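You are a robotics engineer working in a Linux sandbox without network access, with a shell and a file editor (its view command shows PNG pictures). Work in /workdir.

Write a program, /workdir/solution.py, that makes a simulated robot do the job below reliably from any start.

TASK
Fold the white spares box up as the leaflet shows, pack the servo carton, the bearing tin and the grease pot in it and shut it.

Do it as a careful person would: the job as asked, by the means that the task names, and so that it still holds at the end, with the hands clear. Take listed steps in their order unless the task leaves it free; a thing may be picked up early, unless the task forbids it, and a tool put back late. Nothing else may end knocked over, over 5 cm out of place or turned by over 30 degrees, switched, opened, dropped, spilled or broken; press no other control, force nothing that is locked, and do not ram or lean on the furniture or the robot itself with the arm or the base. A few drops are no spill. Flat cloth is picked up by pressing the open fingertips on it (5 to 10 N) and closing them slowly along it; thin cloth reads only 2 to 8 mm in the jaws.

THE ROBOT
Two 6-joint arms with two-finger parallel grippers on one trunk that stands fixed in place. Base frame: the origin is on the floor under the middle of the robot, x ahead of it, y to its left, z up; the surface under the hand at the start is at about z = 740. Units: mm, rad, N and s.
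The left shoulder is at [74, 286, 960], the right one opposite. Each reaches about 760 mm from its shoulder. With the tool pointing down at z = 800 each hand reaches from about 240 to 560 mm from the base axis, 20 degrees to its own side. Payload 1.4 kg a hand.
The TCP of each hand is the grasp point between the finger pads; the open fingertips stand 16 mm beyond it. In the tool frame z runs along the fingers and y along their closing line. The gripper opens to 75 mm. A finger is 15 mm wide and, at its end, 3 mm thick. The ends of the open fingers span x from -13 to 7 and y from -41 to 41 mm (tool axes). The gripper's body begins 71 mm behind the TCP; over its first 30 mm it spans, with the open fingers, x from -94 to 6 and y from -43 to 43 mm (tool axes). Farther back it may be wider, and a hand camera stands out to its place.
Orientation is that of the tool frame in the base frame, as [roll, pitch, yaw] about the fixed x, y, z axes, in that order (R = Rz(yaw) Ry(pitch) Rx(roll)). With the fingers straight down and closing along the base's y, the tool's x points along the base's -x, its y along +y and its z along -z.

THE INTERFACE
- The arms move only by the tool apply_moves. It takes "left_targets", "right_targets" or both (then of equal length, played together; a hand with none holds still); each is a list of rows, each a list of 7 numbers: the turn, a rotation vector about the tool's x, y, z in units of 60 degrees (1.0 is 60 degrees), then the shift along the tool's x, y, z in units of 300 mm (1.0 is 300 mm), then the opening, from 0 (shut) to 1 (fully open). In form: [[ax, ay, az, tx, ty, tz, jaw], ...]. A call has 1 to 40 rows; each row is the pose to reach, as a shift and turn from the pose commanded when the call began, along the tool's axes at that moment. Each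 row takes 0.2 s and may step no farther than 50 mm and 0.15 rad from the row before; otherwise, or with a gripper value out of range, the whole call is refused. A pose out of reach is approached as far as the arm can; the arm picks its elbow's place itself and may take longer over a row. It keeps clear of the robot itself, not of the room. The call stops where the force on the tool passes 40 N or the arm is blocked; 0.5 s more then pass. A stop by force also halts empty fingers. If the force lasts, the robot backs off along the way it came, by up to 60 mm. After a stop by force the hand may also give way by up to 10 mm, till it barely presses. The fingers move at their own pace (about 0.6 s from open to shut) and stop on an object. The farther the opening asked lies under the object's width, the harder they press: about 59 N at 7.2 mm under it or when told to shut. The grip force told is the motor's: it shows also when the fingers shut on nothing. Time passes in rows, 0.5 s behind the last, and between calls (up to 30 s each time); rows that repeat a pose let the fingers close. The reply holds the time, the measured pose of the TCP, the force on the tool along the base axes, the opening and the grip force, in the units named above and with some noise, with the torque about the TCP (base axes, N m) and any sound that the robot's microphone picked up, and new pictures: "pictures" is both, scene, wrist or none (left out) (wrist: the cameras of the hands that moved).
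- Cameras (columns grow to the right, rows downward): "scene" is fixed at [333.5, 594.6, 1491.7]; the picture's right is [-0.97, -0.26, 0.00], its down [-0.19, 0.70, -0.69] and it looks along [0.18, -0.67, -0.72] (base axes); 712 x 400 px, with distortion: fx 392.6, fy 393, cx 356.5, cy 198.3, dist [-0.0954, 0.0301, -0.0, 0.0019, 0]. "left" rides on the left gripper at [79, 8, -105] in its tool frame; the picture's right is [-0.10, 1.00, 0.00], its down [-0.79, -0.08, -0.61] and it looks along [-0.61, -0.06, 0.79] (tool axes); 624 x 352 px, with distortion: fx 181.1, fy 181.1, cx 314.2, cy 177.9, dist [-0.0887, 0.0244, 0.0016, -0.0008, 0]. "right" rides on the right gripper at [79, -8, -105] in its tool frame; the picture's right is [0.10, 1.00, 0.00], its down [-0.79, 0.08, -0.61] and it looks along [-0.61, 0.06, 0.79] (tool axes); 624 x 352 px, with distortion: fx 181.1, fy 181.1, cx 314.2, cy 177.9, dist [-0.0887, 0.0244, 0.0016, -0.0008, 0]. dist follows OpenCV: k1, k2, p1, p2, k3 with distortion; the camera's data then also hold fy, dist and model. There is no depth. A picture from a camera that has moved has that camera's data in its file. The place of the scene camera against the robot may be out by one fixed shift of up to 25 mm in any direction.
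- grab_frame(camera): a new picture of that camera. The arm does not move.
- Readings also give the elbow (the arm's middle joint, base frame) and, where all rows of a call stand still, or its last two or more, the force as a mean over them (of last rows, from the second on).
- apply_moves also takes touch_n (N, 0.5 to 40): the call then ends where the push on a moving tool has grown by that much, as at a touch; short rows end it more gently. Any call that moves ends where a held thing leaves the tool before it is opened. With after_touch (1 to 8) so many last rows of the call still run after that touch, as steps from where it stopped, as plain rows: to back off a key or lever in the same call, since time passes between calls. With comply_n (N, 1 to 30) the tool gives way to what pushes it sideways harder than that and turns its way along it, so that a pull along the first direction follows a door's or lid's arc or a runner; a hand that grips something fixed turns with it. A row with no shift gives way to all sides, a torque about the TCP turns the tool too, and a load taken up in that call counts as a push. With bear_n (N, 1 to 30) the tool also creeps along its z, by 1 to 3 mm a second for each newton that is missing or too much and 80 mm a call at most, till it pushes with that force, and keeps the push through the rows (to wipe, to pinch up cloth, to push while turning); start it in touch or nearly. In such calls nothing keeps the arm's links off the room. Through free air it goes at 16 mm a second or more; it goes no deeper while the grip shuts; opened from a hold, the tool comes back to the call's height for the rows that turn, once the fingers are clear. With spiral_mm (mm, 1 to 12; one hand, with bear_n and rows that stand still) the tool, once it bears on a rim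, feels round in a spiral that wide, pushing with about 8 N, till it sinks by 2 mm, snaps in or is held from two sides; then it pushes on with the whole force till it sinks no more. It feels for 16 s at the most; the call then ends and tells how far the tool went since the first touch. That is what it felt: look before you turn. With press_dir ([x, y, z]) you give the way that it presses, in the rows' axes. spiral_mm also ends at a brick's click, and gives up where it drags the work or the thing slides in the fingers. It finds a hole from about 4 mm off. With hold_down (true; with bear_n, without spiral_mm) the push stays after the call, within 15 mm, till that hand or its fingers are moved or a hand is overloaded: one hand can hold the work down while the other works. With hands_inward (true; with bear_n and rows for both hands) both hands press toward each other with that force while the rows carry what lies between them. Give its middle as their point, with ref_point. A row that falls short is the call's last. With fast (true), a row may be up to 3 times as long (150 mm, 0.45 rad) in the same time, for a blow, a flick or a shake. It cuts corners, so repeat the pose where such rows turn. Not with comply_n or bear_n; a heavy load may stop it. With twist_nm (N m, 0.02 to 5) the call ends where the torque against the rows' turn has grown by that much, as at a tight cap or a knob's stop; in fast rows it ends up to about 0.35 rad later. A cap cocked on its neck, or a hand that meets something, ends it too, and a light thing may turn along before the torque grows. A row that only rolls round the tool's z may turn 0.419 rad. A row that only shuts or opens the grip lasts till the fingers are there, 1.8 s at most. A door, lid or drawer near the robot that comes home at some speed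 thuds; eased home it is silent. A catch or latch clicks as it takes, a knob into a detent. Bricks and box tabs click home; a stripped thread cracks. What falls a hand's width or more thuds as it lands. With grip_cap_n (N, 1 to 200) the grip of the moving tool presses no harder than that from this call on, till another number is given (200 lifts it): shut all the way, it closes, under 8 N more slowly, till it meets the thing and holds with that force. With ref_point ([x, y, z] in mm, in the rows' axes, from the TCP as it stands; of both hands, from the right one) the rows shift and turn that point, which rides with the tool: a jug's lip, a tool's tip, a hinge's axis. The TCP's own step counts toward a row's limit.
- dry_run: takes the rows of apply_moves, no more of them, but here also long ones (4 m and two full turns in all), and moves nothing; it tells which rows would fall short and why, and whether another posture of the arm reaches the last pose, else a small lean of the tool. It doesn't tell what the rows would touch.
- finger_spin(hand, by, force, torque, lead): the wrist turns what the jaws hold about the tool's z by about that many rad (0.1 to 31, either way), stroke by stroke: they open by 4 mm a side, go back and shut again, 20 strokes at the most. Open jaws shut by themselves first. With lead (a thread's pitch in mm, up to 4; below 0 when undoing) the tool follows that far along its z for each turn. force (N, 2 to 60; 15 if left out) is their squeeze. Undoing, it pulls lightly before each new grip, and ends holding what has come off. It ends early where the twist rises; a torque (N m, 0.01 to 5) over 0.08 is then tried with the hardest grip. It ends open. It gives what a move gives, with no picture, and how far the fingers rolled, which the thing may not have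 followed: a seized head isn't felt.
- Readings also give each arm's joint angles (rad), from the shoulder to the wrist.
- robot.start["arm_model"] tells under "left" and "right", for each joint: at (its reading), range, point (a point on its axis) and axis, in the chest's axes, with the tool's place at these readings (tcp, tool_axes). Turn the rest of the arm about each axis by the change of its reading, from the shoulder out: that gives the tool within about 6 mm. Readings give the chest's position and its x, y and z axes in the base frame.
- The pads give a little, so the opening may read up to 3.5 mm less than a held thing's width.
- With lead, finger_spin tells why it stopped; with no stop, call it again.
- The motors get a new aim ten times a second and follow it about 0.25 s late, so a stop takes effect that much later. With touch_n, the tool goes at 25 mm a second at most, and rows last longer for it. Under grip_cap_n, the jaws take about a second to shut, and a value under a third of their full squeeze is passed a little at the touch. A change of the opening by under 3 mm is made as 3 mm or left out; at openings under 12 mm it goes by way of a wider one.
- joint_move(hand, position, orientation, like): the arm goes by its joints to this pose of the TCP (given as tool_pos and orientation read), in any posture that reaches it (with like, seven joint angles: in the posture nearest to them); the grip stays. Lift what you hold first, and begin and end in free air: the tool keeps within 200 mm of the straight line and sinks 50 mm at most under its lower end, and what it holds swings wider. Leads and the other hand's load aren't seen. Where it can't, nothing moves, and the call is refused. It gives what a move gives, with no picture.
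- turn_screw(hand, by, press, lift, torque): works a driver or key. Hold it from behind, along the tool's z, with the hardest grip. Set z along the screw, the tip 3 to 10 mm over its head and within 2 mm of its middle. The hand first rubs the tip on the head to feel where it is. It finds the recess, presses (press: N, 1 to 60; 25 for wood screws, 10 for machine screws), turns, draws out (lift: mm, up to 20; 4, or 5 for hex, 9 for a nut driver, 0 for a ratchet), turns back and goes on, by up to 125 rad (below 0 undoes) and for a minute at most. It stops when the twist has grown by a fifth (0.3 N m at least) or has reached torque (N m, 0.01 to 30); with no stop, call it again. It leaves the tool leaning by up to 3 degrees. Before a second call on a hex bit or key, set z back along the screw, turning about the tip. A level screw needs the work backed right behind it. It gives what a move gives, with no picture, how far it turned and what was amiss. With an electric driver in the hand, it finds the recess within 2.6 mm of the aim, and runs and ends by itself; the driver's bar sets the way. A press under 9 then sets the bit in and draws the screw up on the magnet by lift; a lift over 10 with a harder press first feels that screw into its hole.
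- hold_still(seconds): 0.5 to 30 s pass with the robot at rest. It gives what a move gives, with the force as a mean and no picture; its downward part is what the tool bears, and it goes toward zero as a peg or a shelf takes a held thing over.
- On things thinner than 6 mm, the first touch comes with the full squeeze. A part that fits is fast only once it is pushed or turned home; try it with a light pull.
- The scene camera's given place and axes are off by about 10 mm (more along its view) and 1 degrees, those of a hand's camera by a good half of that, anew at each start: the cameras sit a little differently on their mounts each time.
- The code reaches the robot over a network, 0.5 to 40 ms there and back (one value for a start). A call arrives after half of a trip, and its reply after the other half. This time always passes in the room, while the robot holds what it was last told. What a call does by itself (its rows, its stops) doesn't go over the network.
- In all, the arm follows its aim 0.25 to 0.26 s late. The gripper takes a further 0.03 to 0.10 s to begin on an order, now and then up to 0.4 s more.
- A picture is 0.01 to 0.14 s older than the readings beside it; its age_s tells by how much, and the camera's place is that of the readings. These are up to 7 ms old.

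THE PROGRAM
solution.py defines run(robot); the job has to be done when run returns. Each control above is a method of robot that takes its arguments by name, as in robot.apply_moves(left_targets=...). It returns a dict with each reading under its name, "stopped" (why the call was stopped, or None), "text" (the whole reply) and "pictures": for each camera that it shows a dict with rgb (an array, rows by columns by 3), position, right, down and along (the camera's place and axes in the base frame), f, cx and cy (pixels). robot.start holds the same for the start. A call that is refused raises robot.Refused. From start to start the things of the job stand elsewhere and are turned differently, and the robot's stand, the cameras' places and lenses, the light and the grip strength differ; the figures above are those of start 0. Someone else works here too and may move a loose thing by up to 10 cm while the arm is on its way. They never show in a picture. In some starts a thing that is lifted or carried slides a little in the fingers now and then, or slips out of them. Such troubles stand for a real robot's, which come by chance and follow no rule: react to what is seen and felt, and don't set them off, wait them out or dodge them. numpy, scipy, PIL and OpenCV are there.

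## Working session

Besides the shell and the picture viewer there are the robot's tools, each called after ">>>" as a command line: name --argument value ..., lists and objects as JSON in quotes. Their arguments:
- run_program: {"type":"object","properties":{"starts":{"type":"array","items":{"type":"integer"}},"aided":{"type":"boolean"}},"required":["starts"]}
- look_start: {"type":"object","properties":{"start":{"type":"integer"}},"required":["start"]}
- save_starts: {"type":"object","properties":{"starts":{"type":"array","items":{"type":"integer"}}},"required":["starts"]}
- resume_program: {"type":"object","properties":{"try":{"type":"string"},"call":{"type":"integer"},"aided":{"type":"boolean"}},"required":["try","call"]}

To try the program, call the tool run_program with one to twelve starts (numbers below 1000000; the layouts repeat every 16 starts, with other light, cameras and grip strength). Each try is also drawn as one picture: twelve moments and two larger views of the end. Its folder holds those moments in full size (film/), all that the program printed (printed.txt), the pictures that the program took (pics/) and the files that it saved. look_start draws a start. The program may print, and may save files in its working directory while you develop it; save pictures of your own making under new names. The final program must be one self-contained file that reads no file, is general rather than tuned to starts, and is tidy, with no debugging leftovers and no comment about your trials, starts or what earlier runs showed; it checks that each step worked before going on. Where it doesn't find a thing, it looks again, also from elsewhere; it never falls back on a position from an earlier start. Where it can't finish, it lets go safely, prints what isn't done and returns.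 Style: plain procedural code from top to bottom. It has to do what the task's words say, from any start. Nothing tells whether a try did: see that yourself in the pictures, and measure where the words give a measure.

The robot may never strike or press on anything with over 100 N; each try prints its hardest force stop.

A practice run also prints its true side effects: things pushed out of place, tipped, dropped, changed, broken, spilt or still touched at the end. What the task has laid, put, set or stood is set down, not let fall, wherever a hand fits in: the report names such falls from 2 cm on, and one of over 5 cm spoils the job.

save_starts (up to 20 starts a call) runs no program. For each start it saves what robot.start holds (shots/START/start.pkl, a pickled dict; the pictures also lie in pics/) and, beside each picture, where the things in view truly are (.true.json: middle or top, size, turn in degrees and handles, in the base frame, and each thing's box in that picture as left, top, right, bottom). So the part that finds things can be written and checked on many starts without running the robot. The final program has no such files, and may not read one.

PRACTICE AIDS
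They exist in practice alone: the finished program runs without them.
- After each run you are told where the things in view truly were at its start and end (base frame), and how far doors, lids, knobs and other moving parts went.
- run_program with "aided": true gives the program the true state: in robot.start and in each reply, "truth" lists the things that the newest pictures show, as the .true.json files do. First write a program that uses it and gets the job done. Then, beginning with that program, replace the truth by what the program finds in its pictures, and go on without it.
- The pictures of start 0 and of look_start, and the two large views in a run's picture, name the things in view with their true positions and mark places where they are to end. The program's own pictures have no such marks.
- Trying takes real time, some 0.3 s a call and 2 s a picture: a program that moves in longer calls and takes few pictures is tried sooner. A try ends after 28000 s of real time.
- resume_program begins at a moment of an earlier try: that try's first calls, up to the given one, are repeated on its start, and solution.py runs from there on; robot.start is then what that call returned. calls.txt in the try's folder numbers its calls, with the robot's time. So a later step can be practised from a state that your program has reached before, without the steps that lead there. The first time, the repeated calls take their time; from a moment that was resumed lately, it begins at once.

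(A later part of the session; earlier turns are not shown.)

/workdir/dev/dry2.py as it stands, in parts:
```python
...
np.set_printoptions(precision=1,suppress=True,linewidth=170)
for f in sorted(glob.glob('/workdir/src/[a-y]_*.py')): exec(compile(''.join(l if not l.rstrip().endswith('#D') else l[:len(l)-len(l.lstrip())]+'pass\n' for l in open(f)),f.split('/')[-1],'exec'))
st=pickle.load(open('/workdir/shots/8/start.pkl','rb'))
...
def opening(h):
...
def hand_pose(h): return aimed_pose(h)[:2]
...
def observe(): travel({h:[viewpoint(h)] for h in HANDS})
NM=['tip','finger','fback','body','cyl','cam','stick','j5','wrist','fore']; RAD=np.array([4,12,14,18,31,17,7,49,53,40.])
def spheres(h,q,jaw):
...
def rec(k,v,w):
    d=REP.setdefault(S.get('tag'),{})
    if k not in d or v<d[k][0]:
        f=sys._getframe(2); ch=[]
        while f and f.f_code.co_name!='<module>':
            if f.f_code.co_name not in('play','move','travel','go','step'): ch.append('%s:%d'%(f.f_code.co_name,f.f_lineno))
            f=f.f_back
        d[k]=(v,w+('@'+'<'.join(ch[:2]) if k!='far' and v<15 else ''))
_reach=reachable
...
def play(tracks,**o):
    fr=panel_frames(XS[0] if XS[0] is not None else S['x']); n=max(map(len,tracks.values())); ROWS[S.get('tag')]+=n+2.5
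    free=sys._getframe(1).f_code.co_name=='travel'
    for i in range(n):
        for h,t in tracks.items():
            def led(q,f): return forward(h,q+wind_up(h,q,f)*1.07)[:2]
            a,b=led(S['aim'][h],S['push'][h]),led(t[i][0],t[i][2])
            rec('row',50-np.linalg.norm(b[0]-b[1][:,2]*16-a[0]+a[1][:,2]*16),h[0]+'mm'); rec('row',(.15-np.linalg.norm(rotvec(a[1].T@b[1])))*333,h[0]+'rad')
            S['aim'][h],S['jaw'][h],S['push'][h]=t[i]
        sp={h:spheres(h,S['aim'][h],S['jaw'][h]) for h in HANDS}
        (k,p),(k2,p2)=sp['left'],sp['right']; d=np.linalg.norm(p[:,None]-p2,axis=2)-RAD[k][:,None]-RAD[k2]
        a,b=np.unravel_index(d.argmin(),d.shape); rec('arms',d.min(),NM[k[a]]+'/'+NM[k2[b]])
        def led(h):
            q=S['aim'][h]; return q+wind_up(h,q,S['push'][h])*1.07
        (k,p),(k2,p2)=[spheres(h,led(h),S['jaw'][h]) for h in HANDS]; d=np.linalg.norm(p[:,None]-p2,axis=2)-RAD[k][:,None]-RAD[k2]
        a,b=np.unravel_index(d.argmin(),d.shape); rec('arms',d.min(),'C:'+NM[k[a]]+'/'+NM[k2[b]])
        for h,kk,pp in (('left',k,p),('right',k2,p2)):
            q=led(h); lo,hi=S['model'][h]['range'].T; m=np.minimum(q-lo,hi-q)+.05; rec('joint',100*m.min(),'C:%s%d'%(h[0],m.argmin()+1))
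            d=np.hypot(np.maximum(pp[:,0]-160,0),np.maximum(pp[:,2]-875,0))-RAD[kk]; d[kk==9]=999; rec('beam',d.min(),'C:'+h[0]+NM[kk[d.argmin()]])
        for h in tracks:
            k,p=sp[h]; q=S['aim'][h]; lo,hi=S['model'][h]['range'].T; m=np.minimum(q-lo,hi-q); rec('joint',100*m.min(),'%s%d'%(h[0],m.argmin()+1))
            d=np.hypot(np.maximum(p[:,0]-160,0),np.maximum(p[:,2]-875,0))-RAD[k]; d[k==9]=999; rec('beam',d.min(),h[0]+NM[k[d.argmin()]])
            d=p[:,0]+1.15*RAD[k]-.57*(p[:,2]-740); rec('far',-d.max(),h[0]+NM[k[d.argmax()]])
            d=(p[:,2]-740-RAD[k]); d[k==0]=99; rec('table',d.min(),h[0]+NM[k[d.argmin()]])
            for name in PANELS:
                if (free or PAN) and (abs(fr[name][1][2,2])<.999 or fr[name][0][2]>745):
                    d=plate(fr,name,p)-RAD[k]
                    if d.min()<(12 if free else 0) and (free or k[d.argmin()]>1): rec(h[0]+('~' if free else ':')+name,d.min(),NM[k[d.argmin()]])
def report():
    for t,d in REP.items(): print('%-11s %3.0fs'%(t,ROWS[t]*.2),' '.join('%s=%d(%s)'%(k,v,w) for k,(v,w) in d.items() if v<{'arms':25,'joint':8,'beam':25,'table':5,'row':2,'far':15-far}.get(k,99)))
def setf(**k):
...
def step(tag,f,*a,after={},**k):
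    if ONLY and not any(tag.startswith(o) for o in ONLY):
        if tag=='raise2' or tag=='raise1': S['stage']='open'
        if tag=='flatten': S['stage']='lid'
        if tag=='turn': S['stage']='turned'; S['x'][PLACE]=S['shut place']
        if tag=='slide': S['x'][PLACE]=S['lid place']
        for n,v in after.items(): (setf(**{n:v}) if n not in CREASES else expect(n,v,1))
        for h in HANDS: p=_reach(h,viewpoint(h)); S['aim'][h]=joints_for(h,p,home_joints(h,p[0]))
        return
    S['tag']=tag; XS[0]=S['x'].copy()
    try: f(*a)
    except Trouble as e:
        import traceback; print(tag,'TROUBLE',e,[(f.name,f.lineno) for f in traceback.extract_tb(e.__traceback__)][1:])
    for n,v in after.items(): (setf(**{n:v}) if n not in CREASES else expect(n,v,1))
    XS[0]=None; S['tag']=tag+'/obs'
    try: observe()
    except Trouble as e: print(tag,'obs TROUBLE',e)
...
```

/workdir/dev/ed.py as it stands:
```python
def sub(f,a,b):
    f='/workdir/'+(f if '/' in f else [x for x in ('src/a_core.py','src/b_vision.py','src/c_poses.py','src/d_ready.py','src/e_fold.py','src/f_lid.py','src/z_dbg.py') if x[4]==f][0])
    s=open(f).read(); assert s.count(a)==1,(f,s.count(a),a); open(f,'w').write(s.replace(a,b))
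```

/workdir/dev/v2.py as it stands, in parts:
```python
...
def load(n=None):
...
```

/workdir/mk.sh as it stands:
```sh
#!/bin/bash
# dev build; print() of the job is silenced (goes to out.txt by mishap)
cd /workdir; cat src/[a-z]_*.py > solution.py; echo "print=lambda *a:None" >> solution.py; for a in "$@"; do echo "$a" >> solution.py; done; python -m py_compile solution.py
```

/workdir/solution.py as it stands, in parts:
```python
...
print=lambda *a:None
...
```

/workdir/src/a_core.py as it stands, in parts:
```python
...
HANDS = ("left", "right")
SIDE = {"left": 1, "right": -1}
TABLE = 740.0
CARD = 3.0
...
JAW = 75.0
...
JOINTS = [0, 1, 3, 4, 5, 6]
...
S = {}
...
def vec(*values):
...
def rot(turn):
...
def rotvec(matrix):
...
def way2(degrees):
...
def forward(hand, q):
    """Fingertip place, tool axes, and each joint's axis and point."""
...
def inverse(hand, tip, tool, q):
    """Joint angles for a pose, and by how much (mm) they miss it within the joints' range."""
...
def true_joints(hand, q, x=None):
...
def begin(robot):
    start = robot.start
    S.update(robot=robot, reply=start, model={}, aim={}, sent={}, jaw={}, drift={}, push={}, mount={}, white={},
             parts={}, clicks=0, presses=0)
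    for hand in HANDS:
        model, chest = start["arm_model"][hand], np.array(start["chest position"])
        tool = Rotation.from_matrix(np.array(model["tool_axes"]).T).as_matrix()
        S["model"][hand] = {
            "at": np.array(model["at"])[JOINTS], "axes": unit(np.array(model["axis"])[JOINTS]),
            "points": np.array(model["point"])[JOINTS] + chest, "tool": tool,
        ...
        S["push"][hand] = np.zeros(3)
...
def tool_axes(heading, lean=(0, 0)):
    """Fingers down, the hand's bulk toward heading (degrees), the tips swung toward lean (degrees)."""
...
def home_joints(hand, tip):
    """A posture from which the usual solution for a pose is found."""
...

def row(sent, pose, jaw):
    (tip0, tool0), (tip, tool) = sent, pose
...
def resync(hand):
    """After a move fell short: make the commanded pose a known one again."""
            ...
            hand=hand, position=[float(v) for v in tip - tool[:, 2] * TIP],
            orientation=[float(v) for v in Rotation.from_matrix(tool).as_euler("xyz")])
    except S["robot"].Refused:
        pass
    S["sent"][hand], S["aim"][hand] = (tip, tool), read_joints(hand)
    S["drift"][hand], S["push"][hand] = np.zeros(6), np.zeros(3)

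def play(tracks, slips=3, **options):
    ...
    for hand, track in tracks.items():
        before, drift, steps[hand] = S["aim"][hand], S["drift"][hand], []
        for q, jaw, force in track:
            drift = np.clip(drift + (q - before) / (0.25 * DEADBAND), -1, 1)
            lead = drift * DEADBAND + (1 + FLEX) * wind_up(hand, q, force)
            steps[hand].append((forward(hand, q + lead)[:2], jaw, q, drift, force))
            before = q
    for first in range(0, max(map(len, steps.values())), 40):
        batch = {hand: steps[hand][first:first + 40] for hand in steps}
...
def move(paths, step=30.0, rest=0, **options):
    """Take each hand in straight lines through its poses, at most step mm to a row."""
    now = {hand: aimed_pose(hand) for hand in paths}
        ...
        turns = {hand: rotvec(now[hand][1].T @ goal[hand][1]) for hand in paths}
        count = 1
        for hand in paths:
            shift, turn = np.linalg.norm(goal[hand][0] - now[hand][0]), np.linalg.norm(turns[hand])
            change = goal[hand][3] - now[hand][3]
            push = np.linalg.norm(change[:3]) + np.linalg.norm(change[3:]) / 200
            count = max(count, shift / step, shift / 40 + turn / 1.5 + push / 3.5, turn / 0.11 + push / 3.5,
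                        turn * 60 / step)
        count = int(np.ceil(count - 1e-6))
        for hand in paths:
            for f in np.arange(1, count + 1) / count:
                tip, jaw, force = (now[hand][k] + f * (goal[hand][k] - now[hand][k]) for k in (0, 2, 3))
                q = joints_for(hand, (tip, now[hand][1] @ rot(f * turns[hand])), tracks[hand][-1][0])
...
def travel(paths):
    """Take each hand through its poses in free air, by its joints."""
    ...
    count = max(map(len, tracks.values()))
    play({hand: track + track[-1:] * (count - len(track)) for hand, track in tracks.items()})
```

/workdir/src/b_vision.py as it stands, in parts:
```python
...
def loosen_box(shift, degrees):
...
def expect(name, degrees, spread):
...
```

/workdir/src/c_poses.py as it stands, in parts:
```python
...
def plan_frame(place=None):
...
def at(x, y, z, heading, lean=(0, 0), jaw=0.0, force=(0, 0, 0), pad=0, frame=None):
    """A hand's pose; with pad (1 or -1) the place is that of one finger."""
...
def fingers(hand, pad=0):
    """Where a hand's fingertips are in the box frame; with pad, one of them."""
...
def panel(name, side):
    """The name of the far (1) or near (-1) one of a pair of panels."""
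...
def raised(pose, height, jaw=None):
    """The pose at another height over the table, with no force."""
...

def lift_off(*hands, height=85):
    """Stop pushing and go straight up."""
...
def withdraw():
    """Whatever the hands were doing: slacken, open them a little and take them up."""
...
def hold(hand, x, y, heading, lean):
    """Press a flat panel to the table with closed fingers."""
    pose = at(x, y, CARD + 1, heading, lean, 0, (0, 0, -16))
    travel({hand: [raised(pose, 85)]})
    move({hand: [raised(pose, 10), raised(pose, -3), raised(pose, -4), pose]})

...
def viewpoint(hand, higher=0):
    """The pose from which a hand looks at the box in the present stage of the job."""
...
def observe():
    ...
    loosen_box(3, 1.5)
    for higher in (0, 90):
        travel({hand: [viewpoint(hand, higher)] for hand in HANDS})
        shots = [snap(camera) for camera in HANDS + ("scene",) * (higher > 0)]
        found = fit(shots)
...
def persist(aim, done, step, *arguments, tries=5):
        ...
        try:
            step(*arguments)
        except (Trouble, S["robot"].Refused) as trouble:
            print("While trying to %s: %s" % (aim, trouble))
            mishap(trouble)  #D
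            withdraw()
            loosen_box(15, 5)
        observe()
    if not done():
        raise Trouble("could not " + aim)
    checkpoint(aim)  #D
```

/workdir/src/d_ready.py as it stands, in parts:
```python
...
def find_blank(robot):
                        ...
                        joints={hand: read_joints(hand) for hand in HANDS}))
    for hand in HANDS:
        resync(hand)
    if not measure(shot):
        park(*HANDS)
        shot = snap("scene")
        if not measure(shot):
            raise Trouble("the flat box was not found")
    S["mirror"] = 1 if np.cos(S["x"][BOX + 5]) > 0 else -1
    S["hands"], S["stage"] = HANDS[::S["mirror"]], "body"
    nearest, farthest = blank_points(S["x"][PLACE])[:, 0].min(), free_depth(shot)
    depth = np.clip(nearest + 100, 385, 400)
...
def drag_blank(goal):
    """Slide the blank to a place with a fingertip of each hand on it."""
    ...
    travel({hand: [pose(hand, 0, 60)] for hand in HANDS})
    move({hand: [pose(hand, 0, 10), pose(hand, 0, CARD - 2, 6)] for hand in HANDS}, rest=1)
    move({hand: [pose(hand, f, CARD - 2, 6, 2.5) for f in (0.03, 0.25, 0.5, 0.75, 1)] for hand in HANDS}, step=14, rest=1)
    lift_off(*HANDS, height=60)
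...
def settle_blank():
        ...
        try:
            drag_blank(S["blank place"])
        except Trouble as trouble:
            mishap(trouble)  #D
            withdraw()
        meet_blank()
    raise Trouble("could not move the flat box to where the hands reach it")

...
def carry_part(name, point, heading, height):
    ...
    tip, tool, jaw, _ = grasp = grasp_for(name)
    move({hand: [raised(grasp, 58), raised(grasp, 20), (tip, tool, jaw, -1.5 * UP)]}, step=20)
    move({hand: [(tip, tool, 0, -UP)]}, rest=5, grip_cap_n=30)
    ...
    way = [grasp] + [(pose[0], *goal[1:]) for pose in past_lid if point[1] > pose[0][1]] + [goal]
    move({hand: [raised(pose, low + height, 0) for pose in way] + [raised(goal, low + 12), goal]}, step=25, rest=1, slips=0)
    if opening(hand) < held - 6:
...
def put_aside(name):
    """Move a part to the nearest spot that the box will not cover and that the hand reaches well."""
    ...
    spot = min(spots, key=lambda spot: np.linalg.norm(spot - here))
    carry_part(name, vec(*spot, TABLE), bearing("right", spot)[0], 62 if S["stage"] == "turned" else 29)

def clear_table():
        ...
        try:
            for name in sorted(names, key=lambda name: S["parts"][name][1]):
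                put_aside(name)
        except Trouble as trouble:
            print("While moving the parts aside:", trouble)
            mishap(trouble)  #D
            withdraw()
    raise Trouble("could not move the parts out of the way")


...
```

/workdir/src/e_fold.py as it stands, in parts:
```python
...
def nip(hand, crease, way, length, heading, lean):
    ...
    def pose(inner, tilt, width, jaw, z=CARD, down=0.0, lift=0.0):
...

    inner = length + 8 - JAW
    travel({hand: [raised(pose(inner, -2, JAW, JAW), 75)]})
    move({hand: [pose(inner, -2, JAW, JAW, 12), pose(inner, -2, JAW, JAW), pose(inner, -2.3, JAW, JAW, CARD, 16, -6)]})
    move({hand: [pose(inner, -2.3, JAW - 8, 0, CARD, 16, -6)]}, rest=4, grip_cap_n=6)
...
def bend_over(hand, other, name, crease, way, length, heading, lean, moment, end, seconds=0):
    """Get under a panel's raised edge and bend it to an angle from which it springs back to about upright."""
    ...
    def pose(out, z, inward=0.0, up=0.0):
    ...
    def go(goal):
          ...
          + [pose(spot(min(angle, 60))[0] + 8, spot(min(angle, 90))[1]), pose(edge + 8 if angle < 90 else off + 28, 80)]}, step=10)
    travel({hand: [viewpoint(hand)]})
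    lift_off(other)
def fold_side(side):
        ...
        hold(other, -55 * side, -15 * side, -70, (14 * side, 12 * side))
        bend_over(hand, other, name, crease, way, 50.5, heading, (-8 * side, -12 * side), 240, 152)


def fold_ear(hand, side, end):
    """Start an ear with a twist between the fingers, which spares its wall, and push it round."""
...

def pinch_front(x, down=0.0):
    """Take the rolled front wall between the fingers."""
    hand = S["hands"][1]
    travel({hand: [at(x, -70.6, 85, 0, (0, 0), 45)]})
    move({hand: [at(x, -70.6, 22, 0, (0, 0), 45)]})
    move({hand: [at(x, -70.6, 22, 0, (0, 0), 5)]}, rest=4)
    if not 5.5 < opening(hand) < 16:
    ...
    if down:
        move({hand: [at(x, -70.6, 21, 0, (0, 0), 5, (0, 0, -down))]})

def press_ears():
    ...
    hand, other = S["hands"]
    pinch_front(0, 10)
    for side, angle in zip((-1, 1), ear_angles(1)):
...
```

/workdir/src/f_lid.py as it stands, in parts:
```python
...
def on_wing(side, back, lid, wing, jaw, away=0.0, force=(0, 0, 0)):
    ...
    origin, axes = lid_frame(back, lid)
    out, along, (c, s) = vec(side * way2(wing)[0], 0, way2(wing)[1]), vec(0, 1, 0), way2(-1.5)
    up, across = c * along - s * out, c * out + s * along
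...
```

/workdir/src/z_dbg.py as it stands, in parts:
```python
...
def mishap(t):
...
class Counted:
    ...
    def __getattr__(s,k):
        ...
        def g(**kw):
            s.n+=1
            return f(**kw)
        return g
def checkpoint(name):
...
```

```bash
cd /workdir/dev; cat > /tmp/t.py <<'EOF'
import sys
sys.argv=['x']
exec(open('/workdir/dev/dry2.py').read().split("if __name__")[0])
import glob
for d in sorted(glob.glob('/workdir/runs/050*')):
    P=pickle.load(open(d+'/log.pkl','rb')); L=P['log']; S['model']=P['S']['model']; best={}
    for i,e in enumerate(L):
        rp=e.get('reply',{})
        if 'left_joint angles' not in rp: continue
        out=[]
        for src in ('read','aim'):
            (k,p),(k2,p2)=[spheres(h,np.array(rp[h+'_joint angles'])[JOINTS] if src=='read' else e['aim'][h],rp[h+'_opening']) for h in HANDS]; dd=np.linalg.norm(p[:,None]-p2,axis=2)-RAD[k][:,None]-RAD[k2]
            a,b=np.unravel_index(dd.argmin(),dd.shape); out+=[round(dd.min()),NM[k[a]]+'/'+NM[k2[b]]]
        sh=[v for k,v in rp.items() if 'out of' in k]
        if sh: print(d[-6:],i,out,sh[0][-60:])
        elif e['tag'] not in best or out[2]<best[e['tag']][2]: best[e['tag']]=out
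    print(d[-6:],{k[-12:]:v[2:] for k,v in best.items()})
    x=P['S']['x']; S['x']=x
    for h in HANDS:
        q=home_joints(h,vec(400,0,760)); q=inverse(h,vec(400,0,760),tool_axes(-40*SIDE[h]),q)[0]; a,b=forward(h,q),forward(h,true_joints(h,q)); print('   ',h,'tip off',b[0]-a[0],'wrist off',b[3][4]-a[3][4])
EOF
python /tmp/t.py
```

```text
start0 {'find': [125, 'fback/fback'], 'clear': [298, 'fback/j5'], 'drag': [132, 'fback/fback'], ' side wall 1': [25, 'j5/fback'], 'side wall -1': [48, 'tip/fback']}
    left tip off [ 5.4 25.5  0.5] wrist off [ 5.1 12.3 -3.9]
    right tip off [-2.8 26.2  0.1] wrist off [-12.5  21.9   4.4]
start2 {'find': [140, 'fback/fback'], 'clear': [276, 'fback/fback'], 'drag': [133, 'fback/fback']}
    left tip off [-6.7 14.5  0.6] wrist off [-5.   0.2 -4.9]
    right tip off [-3.   3.  -1.2] wrist off [-8.1 13.1 -2.8]
start3 114 [10, 'fback/j5', 8, 'fback/j5'] arm would meet the other arm; short by 8.0 mm and 0.017 rad)
start3 118 [8, 'finger/j5', 10, 'tip/j5']  arm would meet the other arm; short by 17.0 mm and 0.0 rad)
start3 122 [10, 'tip/j5', 14, 'fback/j5']  arm would meet the other arm; short by 10.0 mm and 0.0 rad)
start3 124 [10, 'tip/j5', 15, 'fback/j5'] rm would meet the other arm; short by 34.0 mm and 0.017 rad)
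start3 125 [21, 'tip/j5', 202, 'fback/fback'] rm would meet the other arm; short by 47.0 mm and 0.035 rad)
start3 {'find': [73, 'fback/fback'], 'clear': [70, 'fback/fback'], 'drag': [108, 'fback/fback'], ' side wall 1': [8, 'fback/j5']}
    left tip off [-10.9  13.5  -2.4] wrist off [-6.9  0.8 -8.1]
    right tip off [-13.   -8.7  -0.9] wrist off [-4.1 -4.4 -5.6]
start6 {'find': [132, 'fback/fback'], 'clear': [130, 'fback/fback'], 'drag': [134, 'fback/fback']}
    left tip off [ 8.3 -5.   1.2] wrist off [-0.2 -6.1  3.6]
    right tip off [8.3 3.5 5.8] wrist off [-2.   4.7  8.7]
start8 {'find': [140, 'fback/fback'], 'clear': [159, 'fback/j5'], 'drag': [120, 'fback/j5'], ' side wall 1': [12, 'j5/fback'], 'side wall -1': [36, 'fback/wrist']}
    left tip off [-11.9  22.9   0.6] wrist off [-8.9  4.9 -6.8]
    right tip off [-14.9  -3.2  -1.1] wrist off [-7.2  6.5 -7.2]
```

```bash
cd /workdir/dev; python - <<'EOF'
from ed import sub
sub('dev/dry2.py',"for f in sorted(glob.glob('/workdir/src/[a-y]_*.py')): exec(compile(''.join(","import os\ndef _sub(s):\n    for p in filter(None,os.environ.get('SUB','').split(';;')): s=s.replace(*p.split('=>'))\n    return s\nfor f in sorted(glob.glob('/workdir/src/[a-y]_*.py')): exec(compile(_sub(''.join(")
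sub('dev/dry2.py',"for l in open(f)),f.split","for l in open(f))),f.split")
sub('dev/dry2.py',"{'arms':25,","{'arms':int(os.environ.get('ARMS',42)),")
sub('dev/dry2.py',"if k!='far' and v<15","if k!='far' and v<(45 if k=='arms' else 15)")
EOF
python dry2.py 1 635 265 | grep arms | cut -c1-110
t(){ echo "## $2"; ARMS=99 SUB="$2" python dry2.py 1 635 265 $1 | grep -v '/obs' | cut -c1-200; }
t side 'hold(other, -55 * side, -15 * side, -70, (14 * side, 12 * side))=>hold(other, -55 * side, -15 * side, -70, (14 * side, 22 * side))'
t side 'hold(other, -55 * side, -15 * side, -70, (14 * side, 12 * side))=>hold(other, -55 * side, -15 * side, -70, (10 * side, 22 * side))'
t pears '-90, (6 * side, -33)=>-90, (6 * side, -42)'
t pears '-90, (6 * side, -33)=>-65, (6 * side, -38)'
t flap 'hold(other, 0, 175, 0, (5, 28))=>hold(other, 0, 160, 0, (5, 28))'
```

```text
nip1         15s arms=15(j5/fback@nip:26<fold_side:91)
side-1       29s arms=19(wrist/j5@bend_over:82<fold_side:94) beam=5(C:rbody@bend_over:61<fold_side:94) l:side+
ears1        36s arms=34(fback/body@fold_ear:123<fold_ears:142)
ears-1       37s arms=35(body/fback@fold_ear:123<fold_ears:142) l:back ear+=-5(fback@hold:100<fold_ears:139) l
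roll         34s arms=30(j5/j5@lift_off:75<roll_front:215) r:inner=-15(fback@steer:108<roll_front:211) r:tab+=
pears        38s arms=0(C:fback/j5@press_ears:257<chain:117)
flap         25s arms=21(fback/body@lift_off:75<bend_over:83)
tuck         42s arms=24(C:j5/j5@tuck_wings:136<chain:121) joint=3(r6@lift_off:75<let_go:80) beam=21(C:lcam) l
## hold(other, -55 * side, -15 * side, -70, (14 * side, 12 * side))=>hold(other, -55 * side, -15 * side, -70, (14 * side, 22 * side))
side1        29s arms=50(body/j5) lean=-5(l@bend_over:60<fold_side:94)
side-1       29s arms=40(wrist/j5@bend_over:82<fold_side:94) beam=5(C:rbody@bend_over:61<fold_side:94) l:side+=0(fback@hold:100<fold_side:93)
## hold(other, -55 * side, -15 * side, -70, (14 * side, 12 * side))=>hold(other, -55 * side, -15 * side, -70, (10 * side, 22 * side))
side1        29s arms=40(body/j5@bend_over:67<fold_side:94) lean=-5(l@bend_over:60<fold_side:94)
side-1       29s arms=31(wrist/j5@bend_over:82<fold_side:94) beam=5(C:rbody@bend_over:61<fold_side:94)
## -90, (6 * side, -33)=>-90, (6 * side, -42)
pears        38s arms=17(C:fback/j5@press_ears:257<chain:117) r~inner=-2(tip@pinch_front:236<press_ears:248) r:tab+=-8(fback@let_go:79<press_ears:261) r:inner=-12(fback@let_go:79<press_ears:261)
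## -90, (6 * side, -33)=>-65, (6 * side, -38)
pears        36s arms=20(C:fback/j5@press_ears:257<chain:117) r~inner=-2(tip@pinch_front:236<press_ears:248) r:tab+=-8(fback@let_go:79<press_ears:261) r:inner=-12(fback@let_go:79<press_ears:261)
## hold(other, 0, 175, 0, (5, 28))=>hold(other, 0, 160, 0, (5, 28))
flapnip      13s l~lid=5(finger@nip:16<fold_flap:72) l~flap=-8(fback@nip:16<fold_flap:72) l:flap=-36(j5@nip:26<fold_flap:72) l:lid=-23(j5@nip:26<fold_flap:72) l:wing+=-18(j5@nip:26<fold_flap:72)
flap         25s arms=35(tip/finger@hold:99<fold_flap:74) r~lid=-1(tip@hold:99<fold_flap:74) r:lid=-15(fback@hold:100<fold_flap:74) l~flap=-3(finger@bend_over:82<fold_flap:75) l:flap=-8(j5@bend_over:6
```

```bash
cd /workdir/dev; sed -n '136p' ../src/f_lid.py; python - <<'EOF'
from ed import sub
sub('c','''def lift_off(*hands, height=85):''','''def stand_by(*hands):
    """Keep hands close by, but out of the other one's way."""
    travel({hand: [(viewpoint(hand)[0] + vec(0, 80 * SIDE[hand], 0), *viewpoint(hand)[1:])] for hand in hands})


def lift_off(*hands, height=85):''')
s=open('../src/e_fold.py').read().replace('travel({hand: [viewpoint(hand)]})','stand_by(hand)'); open('../src/e_fold.py','w').write(s)
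sub('e','''    inner = length + 8 - JAW
''','''    inner = length + 8 - JAW
    stand_by(HANDS[1 - HANDS.index(hand)])
''')
sub('e','hold(other, -55 * side, -15 * side, -70, (14 * side, 12 * side))','hold(other, -55 * side, -15 * side, -70, (14 * side, 22 * side))')
sub('e','''def pinch_front(x, down=0.0):
    """Take the rolled front wall between the fingers."""
    hand = S["hands"][1]
    travel({hand: [at(x, -70.6, 85, 0, (0, 0), 45)]})
    move({hand: [at(x, -70.6, 22, 0, (0, 0), 45)]})
    move({hand: [at(x, -70.6, 22, 0, (0, 0), 5)]}, rest=4)''','''def pinch_front(x, down=0.0, lean=0):
    """Take the rolled front wall between the fingers."""
    hand = S["hands"][1]
    travel({hand: [at(x, -70.6, 85, 0, (lean, 0), 45)]})
    move({hand: [at(x, -70.6, 22, 0, (lean, 0), 45)]})
    move({hand: [at(x, -70.6, 22, 0, (lean, 0), 5)]}, rest=4)''')
sub('e','at(x, -70.6, 21, 0, (0, 0), 5, (0, 0, -down))','at(x, -70.6, 21, 0, (lean, 0), 5, (0, 0, -down))')
sub('e','pinch_front(0, 10)','pinch_front(0, 10, 20)')
sub('dev/dry2.py',"    if ONLY and not any(tag.startswith(o) for o in ONLY):\n","    if ONLY and not any(tag.startswith(o) for o in ONLY):\n        after=dict({'roll':dict(front=90,top=80,inner=99),'flatten':dict(back=4),'flapnip':dict(flap=19)}.get(tag,{}),**after)\n")
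sub('dev/dry2.py',"        a,b=np.unravel_index(d.argmin(),d.shape); rec('arms',d.min(),'C:'+NM[k[a]]+'/'+NM[k2[b]])\n","        a,b=np.unravel_index(d.argmin(),d.shape); rec('arms',d.min(),'C:'+NM[k[a]]+'/'+NM[k2[b]]+'#%d/%d'%(i,n))\n        if os.environ.get('V') and d.min()<45: print(S['tag'],sys._getframe(2).f_lineno,i,n,round(d.min()),NM[k[a]],NM[k2[b]],(p[a]-plan_frame()[0])@plan_frame()[1],(p2[b]-plan_frame()[0])@plan_frame()[1])\n")
EOF
python dry2.py 1 635 265 | grep arms | cut -c1-150;  V=1 python dry2.py 1 635 265 tuck pears | awk 'NR%2==0' | cut -c1-150 | head -40
```

```text
    move(both(taken, (0, 1 / 3, 2 / 3, 1), force=(0, -0.3, -1)), step=10, rest=1)
ears1        36s arms=34(fback/body@fold_ear:124<fold_ears:143)
ears-1       37s arms=35(body/fback@fold_ear:124<fold_ears:143) l:back ear+=-5(fback@hold:105<fold_ears:140) lean=-3(r@fold_ear:113<fold_ears:143)
roll         34s arms=30(j5/j5@lift_off:80<roll_front:216) r:inner=-15(fback@steer:113<roll_front:212) r:tab+=-7(fback@steer:113<roll_front:212)
pears        38s arms=25(fback/body@press_ears:258<chain:119)
flap         25s arms=21(fback/body@hold:104<fold_flap:74)
tuck         42s arms=24(C:j5/j5#2/17@tuck_wings:136<chain:123) joint=3(r6@lift_off:80<let_go:85) beam=21(C:lcam) lean=-13(l@tuck_wings:125<chain:123)
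pears 258 13 38 36 body j5 [-21.1  34.3 159.7] [  3.6 -62.7 183.5]
pears 258 15 38 33 body j5 [-38.8  23.3 156.8] [  3.6 -62.7 183.5]
pears 258 17 38 32 j5 wrist [-53.   59.5 220.1] [-21.7 -70.8 215.9]
pears 258 19 38 32 j5 wrist [-53.   59.5 220.1] [-21.7 -70.8 215.9]
pears 258 21 38 32 j5 wrist [-53.   59.5 220.1] [-21.7 -70.8 215.9]
pears 258 23 38 32 j5 wrist [-53.   59.5 220.1] [-21.7 -70.8 215.9]
pears 258 25 38 32 j5 wrist [-53.   59.5 220.1] [-21.7 -70.8 215.9]
pears 258 27 38 32 j5 wrist [-53.   59.5 220.1] [-21.7 -70.8 215.9]
pears 258 29 38 32 j5 wrist [-53.   59.5 220.1] [-21.7 -70.8 215.9]
pears 258 31 38 32 j5 wrist [-53.   59.5 220.1] [-21.7 -70.8 215.9]
pears 258 33 38 32 j5 wrist [-53.   59.5 220.1] [-21.7 -70.8 215.9]
pears 258 35 38 32 j5 wrist [-53.   59.5 220.1] [-21.7 -70.8 215.9]
pears 258 37 38 32 j5 wrist [-53.   59.5 220.1] [-21.7 -70.8 215.9]
pears 260 1 12 33 body j5 [-32.5  26.1 156.4] [  3.6 -62.7 183.5]
pears 260 3 12 43 body j5 [-16.8  41.8 156.4] [  3.6 -62.7 183.5]
pears 258 13 38 32 fback j5 [ 43.1  16.1 147.6] [  3.6 -62.7 183.5]
pears 258 15 38 27 body j5 [ 41.4  20.8 164.9] [  3.6 -62.7 183.5]
pears 258 17 38 32 body j5 [ 61.1  16.7 167.3] [  3.6 -62.7 183.5]
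pears 258 19 38 32 body j5 [ 61.1  16.7 167.3] [  3.6 -62.7 183.5]
pears 258 21 38 32 body j5 [ 61.1  16.7 167.3] [  3.6 -62.7 183.5]
pears 258 23 38 32 body j5 [ 61.1  16.7 167.3] [  3.6 -62.7 183.5]
pears 258 25 38 32 body j5 [ 61.1  16.7 167.3] [  3.6 -62.7 183.5]
pears 258 27 38 32 body j5 [ 61.1  16.7 167.3] [  3.6 -62.7 183.5]
pears 258 29 38 32 body j5 [ 61.1  16.7 167.3] [  3.6 -62.7 183.5]
pears 258 31 38 32 body j5 [ 61.1  16.7 167.3] [  3.6 -62.7 183.5]
pears 258 33 38 32 body j5 [ 61.1  16.7 167.3] [  3.6 -62.7 183.5]
pears 258 35 38 32 body j5 [ 61.1  16.7 167.3] [  3.6 -62.7 183.5]
pears 258 37 38 32 body j5 [ 61.1  16.7 167.3] [  3.6 -62.7 183.5]
pears 260 1 12 30 body j5 [ 32.5  26.1 156.4] [  3.6 -62.7 183.5]
pears 260 3 12 41 fback j5 [ 36.1  25.3 139.4] [  3.6 -62.7 183.5]
tuck 80 3 4 31 body cam [-49.1 -18.4 239.9] [-36.  -78.6 216. ]
tuck 133 29 31 43 j5 j5 [-54.9  12.2 328.9] [ 73.9   5.4 385. ]
tuck 134 0 4 35 j5 j5 [-54.9  12.2 328.9] [ 70.    9.9 375.2]
tuck 134 2 4 29 j5 j5 [-54.9  12.2 328.9] [ 69.5  17.7 351.4]
tuck 117 0 5 27 j5 j5 [-54.9  12.2 328.9] [ 69.2  21.6 339.6]
tuck 117 2 5 27 j5 j5 [-54.9  12.2 328.9] [ 69.2  21.6 339.6]
tuck 117 4 5 27 j5 j5 [-54.9  12.2 328.9] [ 69.2  21.6 339.6]
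tuck 136 1 17 25 j5 j5 [-54.2  13.3 333.3] [ 68.6  21.5 334.7]
tuck 136 3 17 25 j5 j5 [-54.1  14.5 333.9] [ 68.5  22.7 335.3]
tuck 136 5 17 28 j5 j5 [-55.7  15.2 334.2] [ 70.1  23.3 335.7]
```

```bash
cd /workdir/dev; python - <<'EOF'
from ed import sub
sub('a','''             parts={}, clicks=0, presses=0)''','''             parts={}, adrift=set(), clicks=0, presses=0)''')
sub('a','''def row(sent, pose, jaw):''','''def toward(start, goal):
    """The pose, or as much of the way to it as one row may go."""
    shift, turn = goal[0] - start[0], rotvec(start[1].T @ goal[1])
    share = 1 / max(1.0, np.linalg.norm(shift) / 47, np.linalg.norm(turn) / 0.145)
    return start[0] + share * shift, start[1] @ rot(share * turn)


def row(sent, pose, jaw):''')
sub('a','''            orientation=[float(v) for v in Rotation.from_matrix(tool).as_euler("xyz")])
    except S["robot"].Refused:
        pass
''','''            orientation=[float(v) for v in Rotation.from_matrix(tool).as_euler("xyz")])
        S["adrift"].discard(hand)
    except S["robot"].Refused:
        S["adrift"].add(hand)
''')
sub('a','''        before, drift, steps[hand] = S["aim"][hand], S["drift"][hand], []
''','''        before, pose, drift, steps[hand] = S["aim"][hand], S["sent"][hand], S["drift"][hand], []
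''')
sub('a','''            steps[hand].append((forward(hand, q + lead)[:2], jaw, q, drift, force))
            before = q
''','''            before, pose = q, toward(pose, forward(hand, q + lead))
            steps[hand].append((pose, jaw, q, drift, force))
''')
sub('a','''    play({hand: track + track[-1:] * (count - len(track)) for hand, track in tracks.items()})
''','''    play({hand: track + track[-1:] * (count - len(track)) for hand, track in tracks.items()})
    for hand in S["adrift"] & set(paths):
        resync(hand)
''')
sub('a','''    """Take each hand in straight lines through its poses, at most step mm to a row."""''','''    """Take each hand in straight lines through its poses, at most step mm to a row and slowly onto the table."""''')
sub('a','''        count = 1
        for hand in paths:
            shift, turn = np.linalg.norm(goal[hand][0] - now[hand][0]), np.linalg.norm(turns[hand])
            change = goal[hand][3] - now[hand][3]
            push = np.linalg.norm(change[:3]) + np.linalg.norm(change[3:]) / 200
            count = max(count, shift / step, shift / 40 + turn / 1.5 + push / 3.5, turn / 0.11 + push / 3.5,
                        turn * 60 / step)
        count = int(np.ceil(count - 1e-6))
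        for hand in paths:
            for f in np.arange(1, count + 1) / count:
''','''        shares, rows = np.linspace(0, 1, 41), np.full(40, 1e-3)
        for hand in paths:
            shift, turn = np.linalg.norm(goal[hand][0] - now[hand][0]), np.linalg.norm(turns[hand])
            change = goal[hand][3] - now[hand][3]
            push = np.linalg.norm(change[:3]) + np.linalg.norm(change[3:]) / 200
            count = max(shift / step, shift / 40 + turn / 1.5 + push / 3.5, turn / 0.11 + push / 3.5, turn * 60 / step)
            heights = np.linspace(*(pose[0][2] - TABLE + 6 * pose[3][2] for pose in (now[hand], goal[hand])), 41)
            rows = np.maximum(rows, np.maximum(count / 40, -np.diff(np.clip(heights, -7, 15)) / 4))
        rows = np.r_[0, np.cumsum(rows)]
        for hand in paths:
            for f in np.interp(np.linspace(0, rows[-1], int(np.ceil(rows[-1] - 1e-6)) + 1)[1:], rows, shares):
''')
sub('c','''def stand_by(*hands):
    """Keep hands close by, but out of the other one's way."""
    travel({hand: [(viewpoint(hand)[0] + vec(0, 80 * SIDE[hand], 0), *viewpoint(hand)[1:])] for hand in hands})
''','''def standing_by(hand):
    """A pose close by, but out of the other hand's way."""
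    tip, *rest = viewpoint(hand)
    return (tip + vec(0, 80 * SIDE[hand], 0), *rest)


def come_over(hand, pose):
    """Bring a hand to a pose while the other makes room."""
    travel({other: [pose if other == hand else standing_by(other)] for other in HANDS})
''')
s=open('../src/e_fold.py').read().replace('    stand_by(HANDS[1 - HANDS.index(hand)])\n','').replace('stand_by(hand)','travel({hand: [standing_by(hand)]})'); open('../src/e_fold.py','w').write(s)
sub('e','travel({hand: [raised(pose(inner, -2, JAW, JAW), 75)]})','come_over(hand, raised(pose(inner, -2, JAW, JAW), 75))')
sub('c','''    travel({hand: [raised(pose, 85)]})
    move({hand: [raised(pose, 10), raised(pose, -3), raised(pose, -4), pose]})''','''    come_over(hand, raised(pose, 85))
    move({hand: [raised(pose, -3), pose]})''')
sub('c','''    for hand in HANDS:
        for _ in range(2):
            try:
                tip, tool = hand_pose(hand)
                move({hand: [(tip, tool, min(opening(hand) + 14, JAW), np.zeros(3))]}, rest=2, grip_cap_n=200)
                lift_off(hand, height=max(tip[2] - TABLE + 45, 125))
                break
            except Trouble:
                resync(hand)
''','''    for hand in sorted(HANDS, key=lambda hand: -hand_pose(hand)[0][2]):
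        tip, tool = hand_pose(hand)
        loose = (tip, tool, min(opening(hand) + 14, JAW), np.zeros(3))
        for aside in (0, 50, 100):
            try:
                move({hand: [(*hand_pose(hand), *loose[2:])]}, rest=2, grip_cap_n=200)
                move({hand: [raised((tip + vec(0, aside * SIDE[hand], 0), *loose[1:]), max(tip[2] - TABLE + 45, 125))]})
                break
            except (Trouble, S["robot"].Refused):
                resync(hand)


def attempt(aim, step, *arguments):
    """Run a step; if it goes wrong, take the hands away.  Tells whether it ran through."""
    try:
        step(*arguments)
        return True
    except (Trouble, S["robot"].Refused) as trouble:
        print("While trying to %s: %s" % (aim, trouble))
        mishap(trouble)  #D
        withdraw()
        loosen_box(15, 5)
        return False
''')
sub('c','''    for higher in (0, 90):
        travel({hand: [viewpoint(hand, higher)] for hand in HANDS})
''','''    for higher in (0, 90, 40):
        if not attempt("look at the box", travel, {hand: [viewpoint(hand, higher)] for hand in HANDS}):
            continue
''')
sub('c','''        try:
            step(*arguments)
        except (Trouble, S["robot"].Refused) as trouble:
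            print("While trying to %s: %s" % (aim, trouble))
            mishap(trouble)  #D
            withdraw()
            loosen_box(15, 5)
        observe()
''','''        attempt(aim, step, *arguments)
        observe()
''')
sub('d','''        try:
            drag_blank(S["blank place"])
        except Trouble as trouble:
            mishap(trouble)  #D
            withdraw()
''','''        attempt("slide the flat box", drag_blank, S["blank place"])
''')
sub('d','''        try:
            for name in sorted(names, key=lambda name: S["parts"][name][1]):
                put_aside(name)
        except Trouble as trouble:
            print("While moving the parts aside:", trouble)
            mishap(trouble)  #D
            withdraw()
''','''        for name in sorted(names, key=lambda name: S["parts"][name][1]):
            if not attempt("move the %s aside" % name, put_aside, name):
                break
''')
sub('d','62 if S["stage"] == "turned" else 29','62 if S["stage"] == "turned" else 42')
sub('d','''    move({hand: [raised(pose, low + height, 0) for pose in way] + [raised(goal, low + 12), goal]}''','''    move({hand: [raised(pose, low + height, 0) for pose in [grasp] + way + [goal]] + [goal]}''')
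sub('d','[raised(grasp, 58), raised(grasp, 20), (tip','[raised(grasp, 58), (tip')
sub('d','[pose(hand, 0, 10), pose(hand, 0, CARD - 2, 6)]','[pose(hand, 0, CARD - 2), pose(hand, 0, CARD - 2, 6)]')
sub('d','CARD - 2, 6, 2.5)','CARD - 2, 6, 3.5)')
sub('e','(6 * side, -33)','(6 * side, -39)')
sub('e','''        bend_over(hand, other, name, crease, way, 50.5, heading, (-8 * side, -12 * side), 240, 152)
''','''        bend_over(hand, other, name, crease, way, 50.5, heading, (-8 * side, -12 * side), 240, 152)
        for ear in ("front ear", "back ear"):
            expect(panel(ear, side), -5, 5)
''')
sub('f','vec(0, 1, 0), way2(-1.5)','vec(0, 1, 0), way2(wing / 26 - 5)')
sub('z','''            s.n+=1
            return f(**kw)''','''            r=f(**kw); s.n+=1
            return r''')
EOF
python dry2.py 1 635 265 | grep -v 's $' | cut -c1-150; cd ..; ./mk.sh
```

```text
side1        30s lean=-5(l@bend_over:60<fold_side:94)
nip-1        16s beam=17(C:rfback)
side-1       30s beam=5(C:rbody@bend_over:61<fold_side:94)
ears1        36s arms=34(fback/body@fold_ear:125<fold_ears:144)
ears-1       38s arms=35(body/fback@fold_ear:125<fold_ears:144) l:back ear+=-4(fback@hold:125<fold_ears:141) lean=-3(r@fold_ear:125<fold_ears:144)
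fnip         14s r:front ear+=0(fback@nip:28<raise_front:165)
roll         36s arms=30(j5/j5@lift_off:86<roll_front:217) r:inner=-15(fback@steer:133<roll_front:213) r:tab+=-7(fback@steer:133<roll_front:213)
pears        39s arms=36(fback/body@press_ears:261<chain:119)
flatten      21s l:flap=-30(cyl@flatten_lid:63<chain:121) l:lid=-19(cyl@flatten_lid:62<chain:121) l:wing+=-8(body@flatten_lid:62<chain:121)
turn         11s joint=3(r6@lift_off:86<let_go:91)
tuck         43s arms=32(j5/j5@tuck_wings:142<chain:123) joint=3(r6@lift_off:86<let_go:91) beam=21(C:lcam) lean=-13(l@tuck_wings:125<chain:123)
push         21s l:lid=-6(fback@push_lid:171<chain:123) l:flap=-15(fback@push_lid:171<chain:123) l~lid=0(finger@push_lid:170<chain:123) l~flap=-7(fing
```

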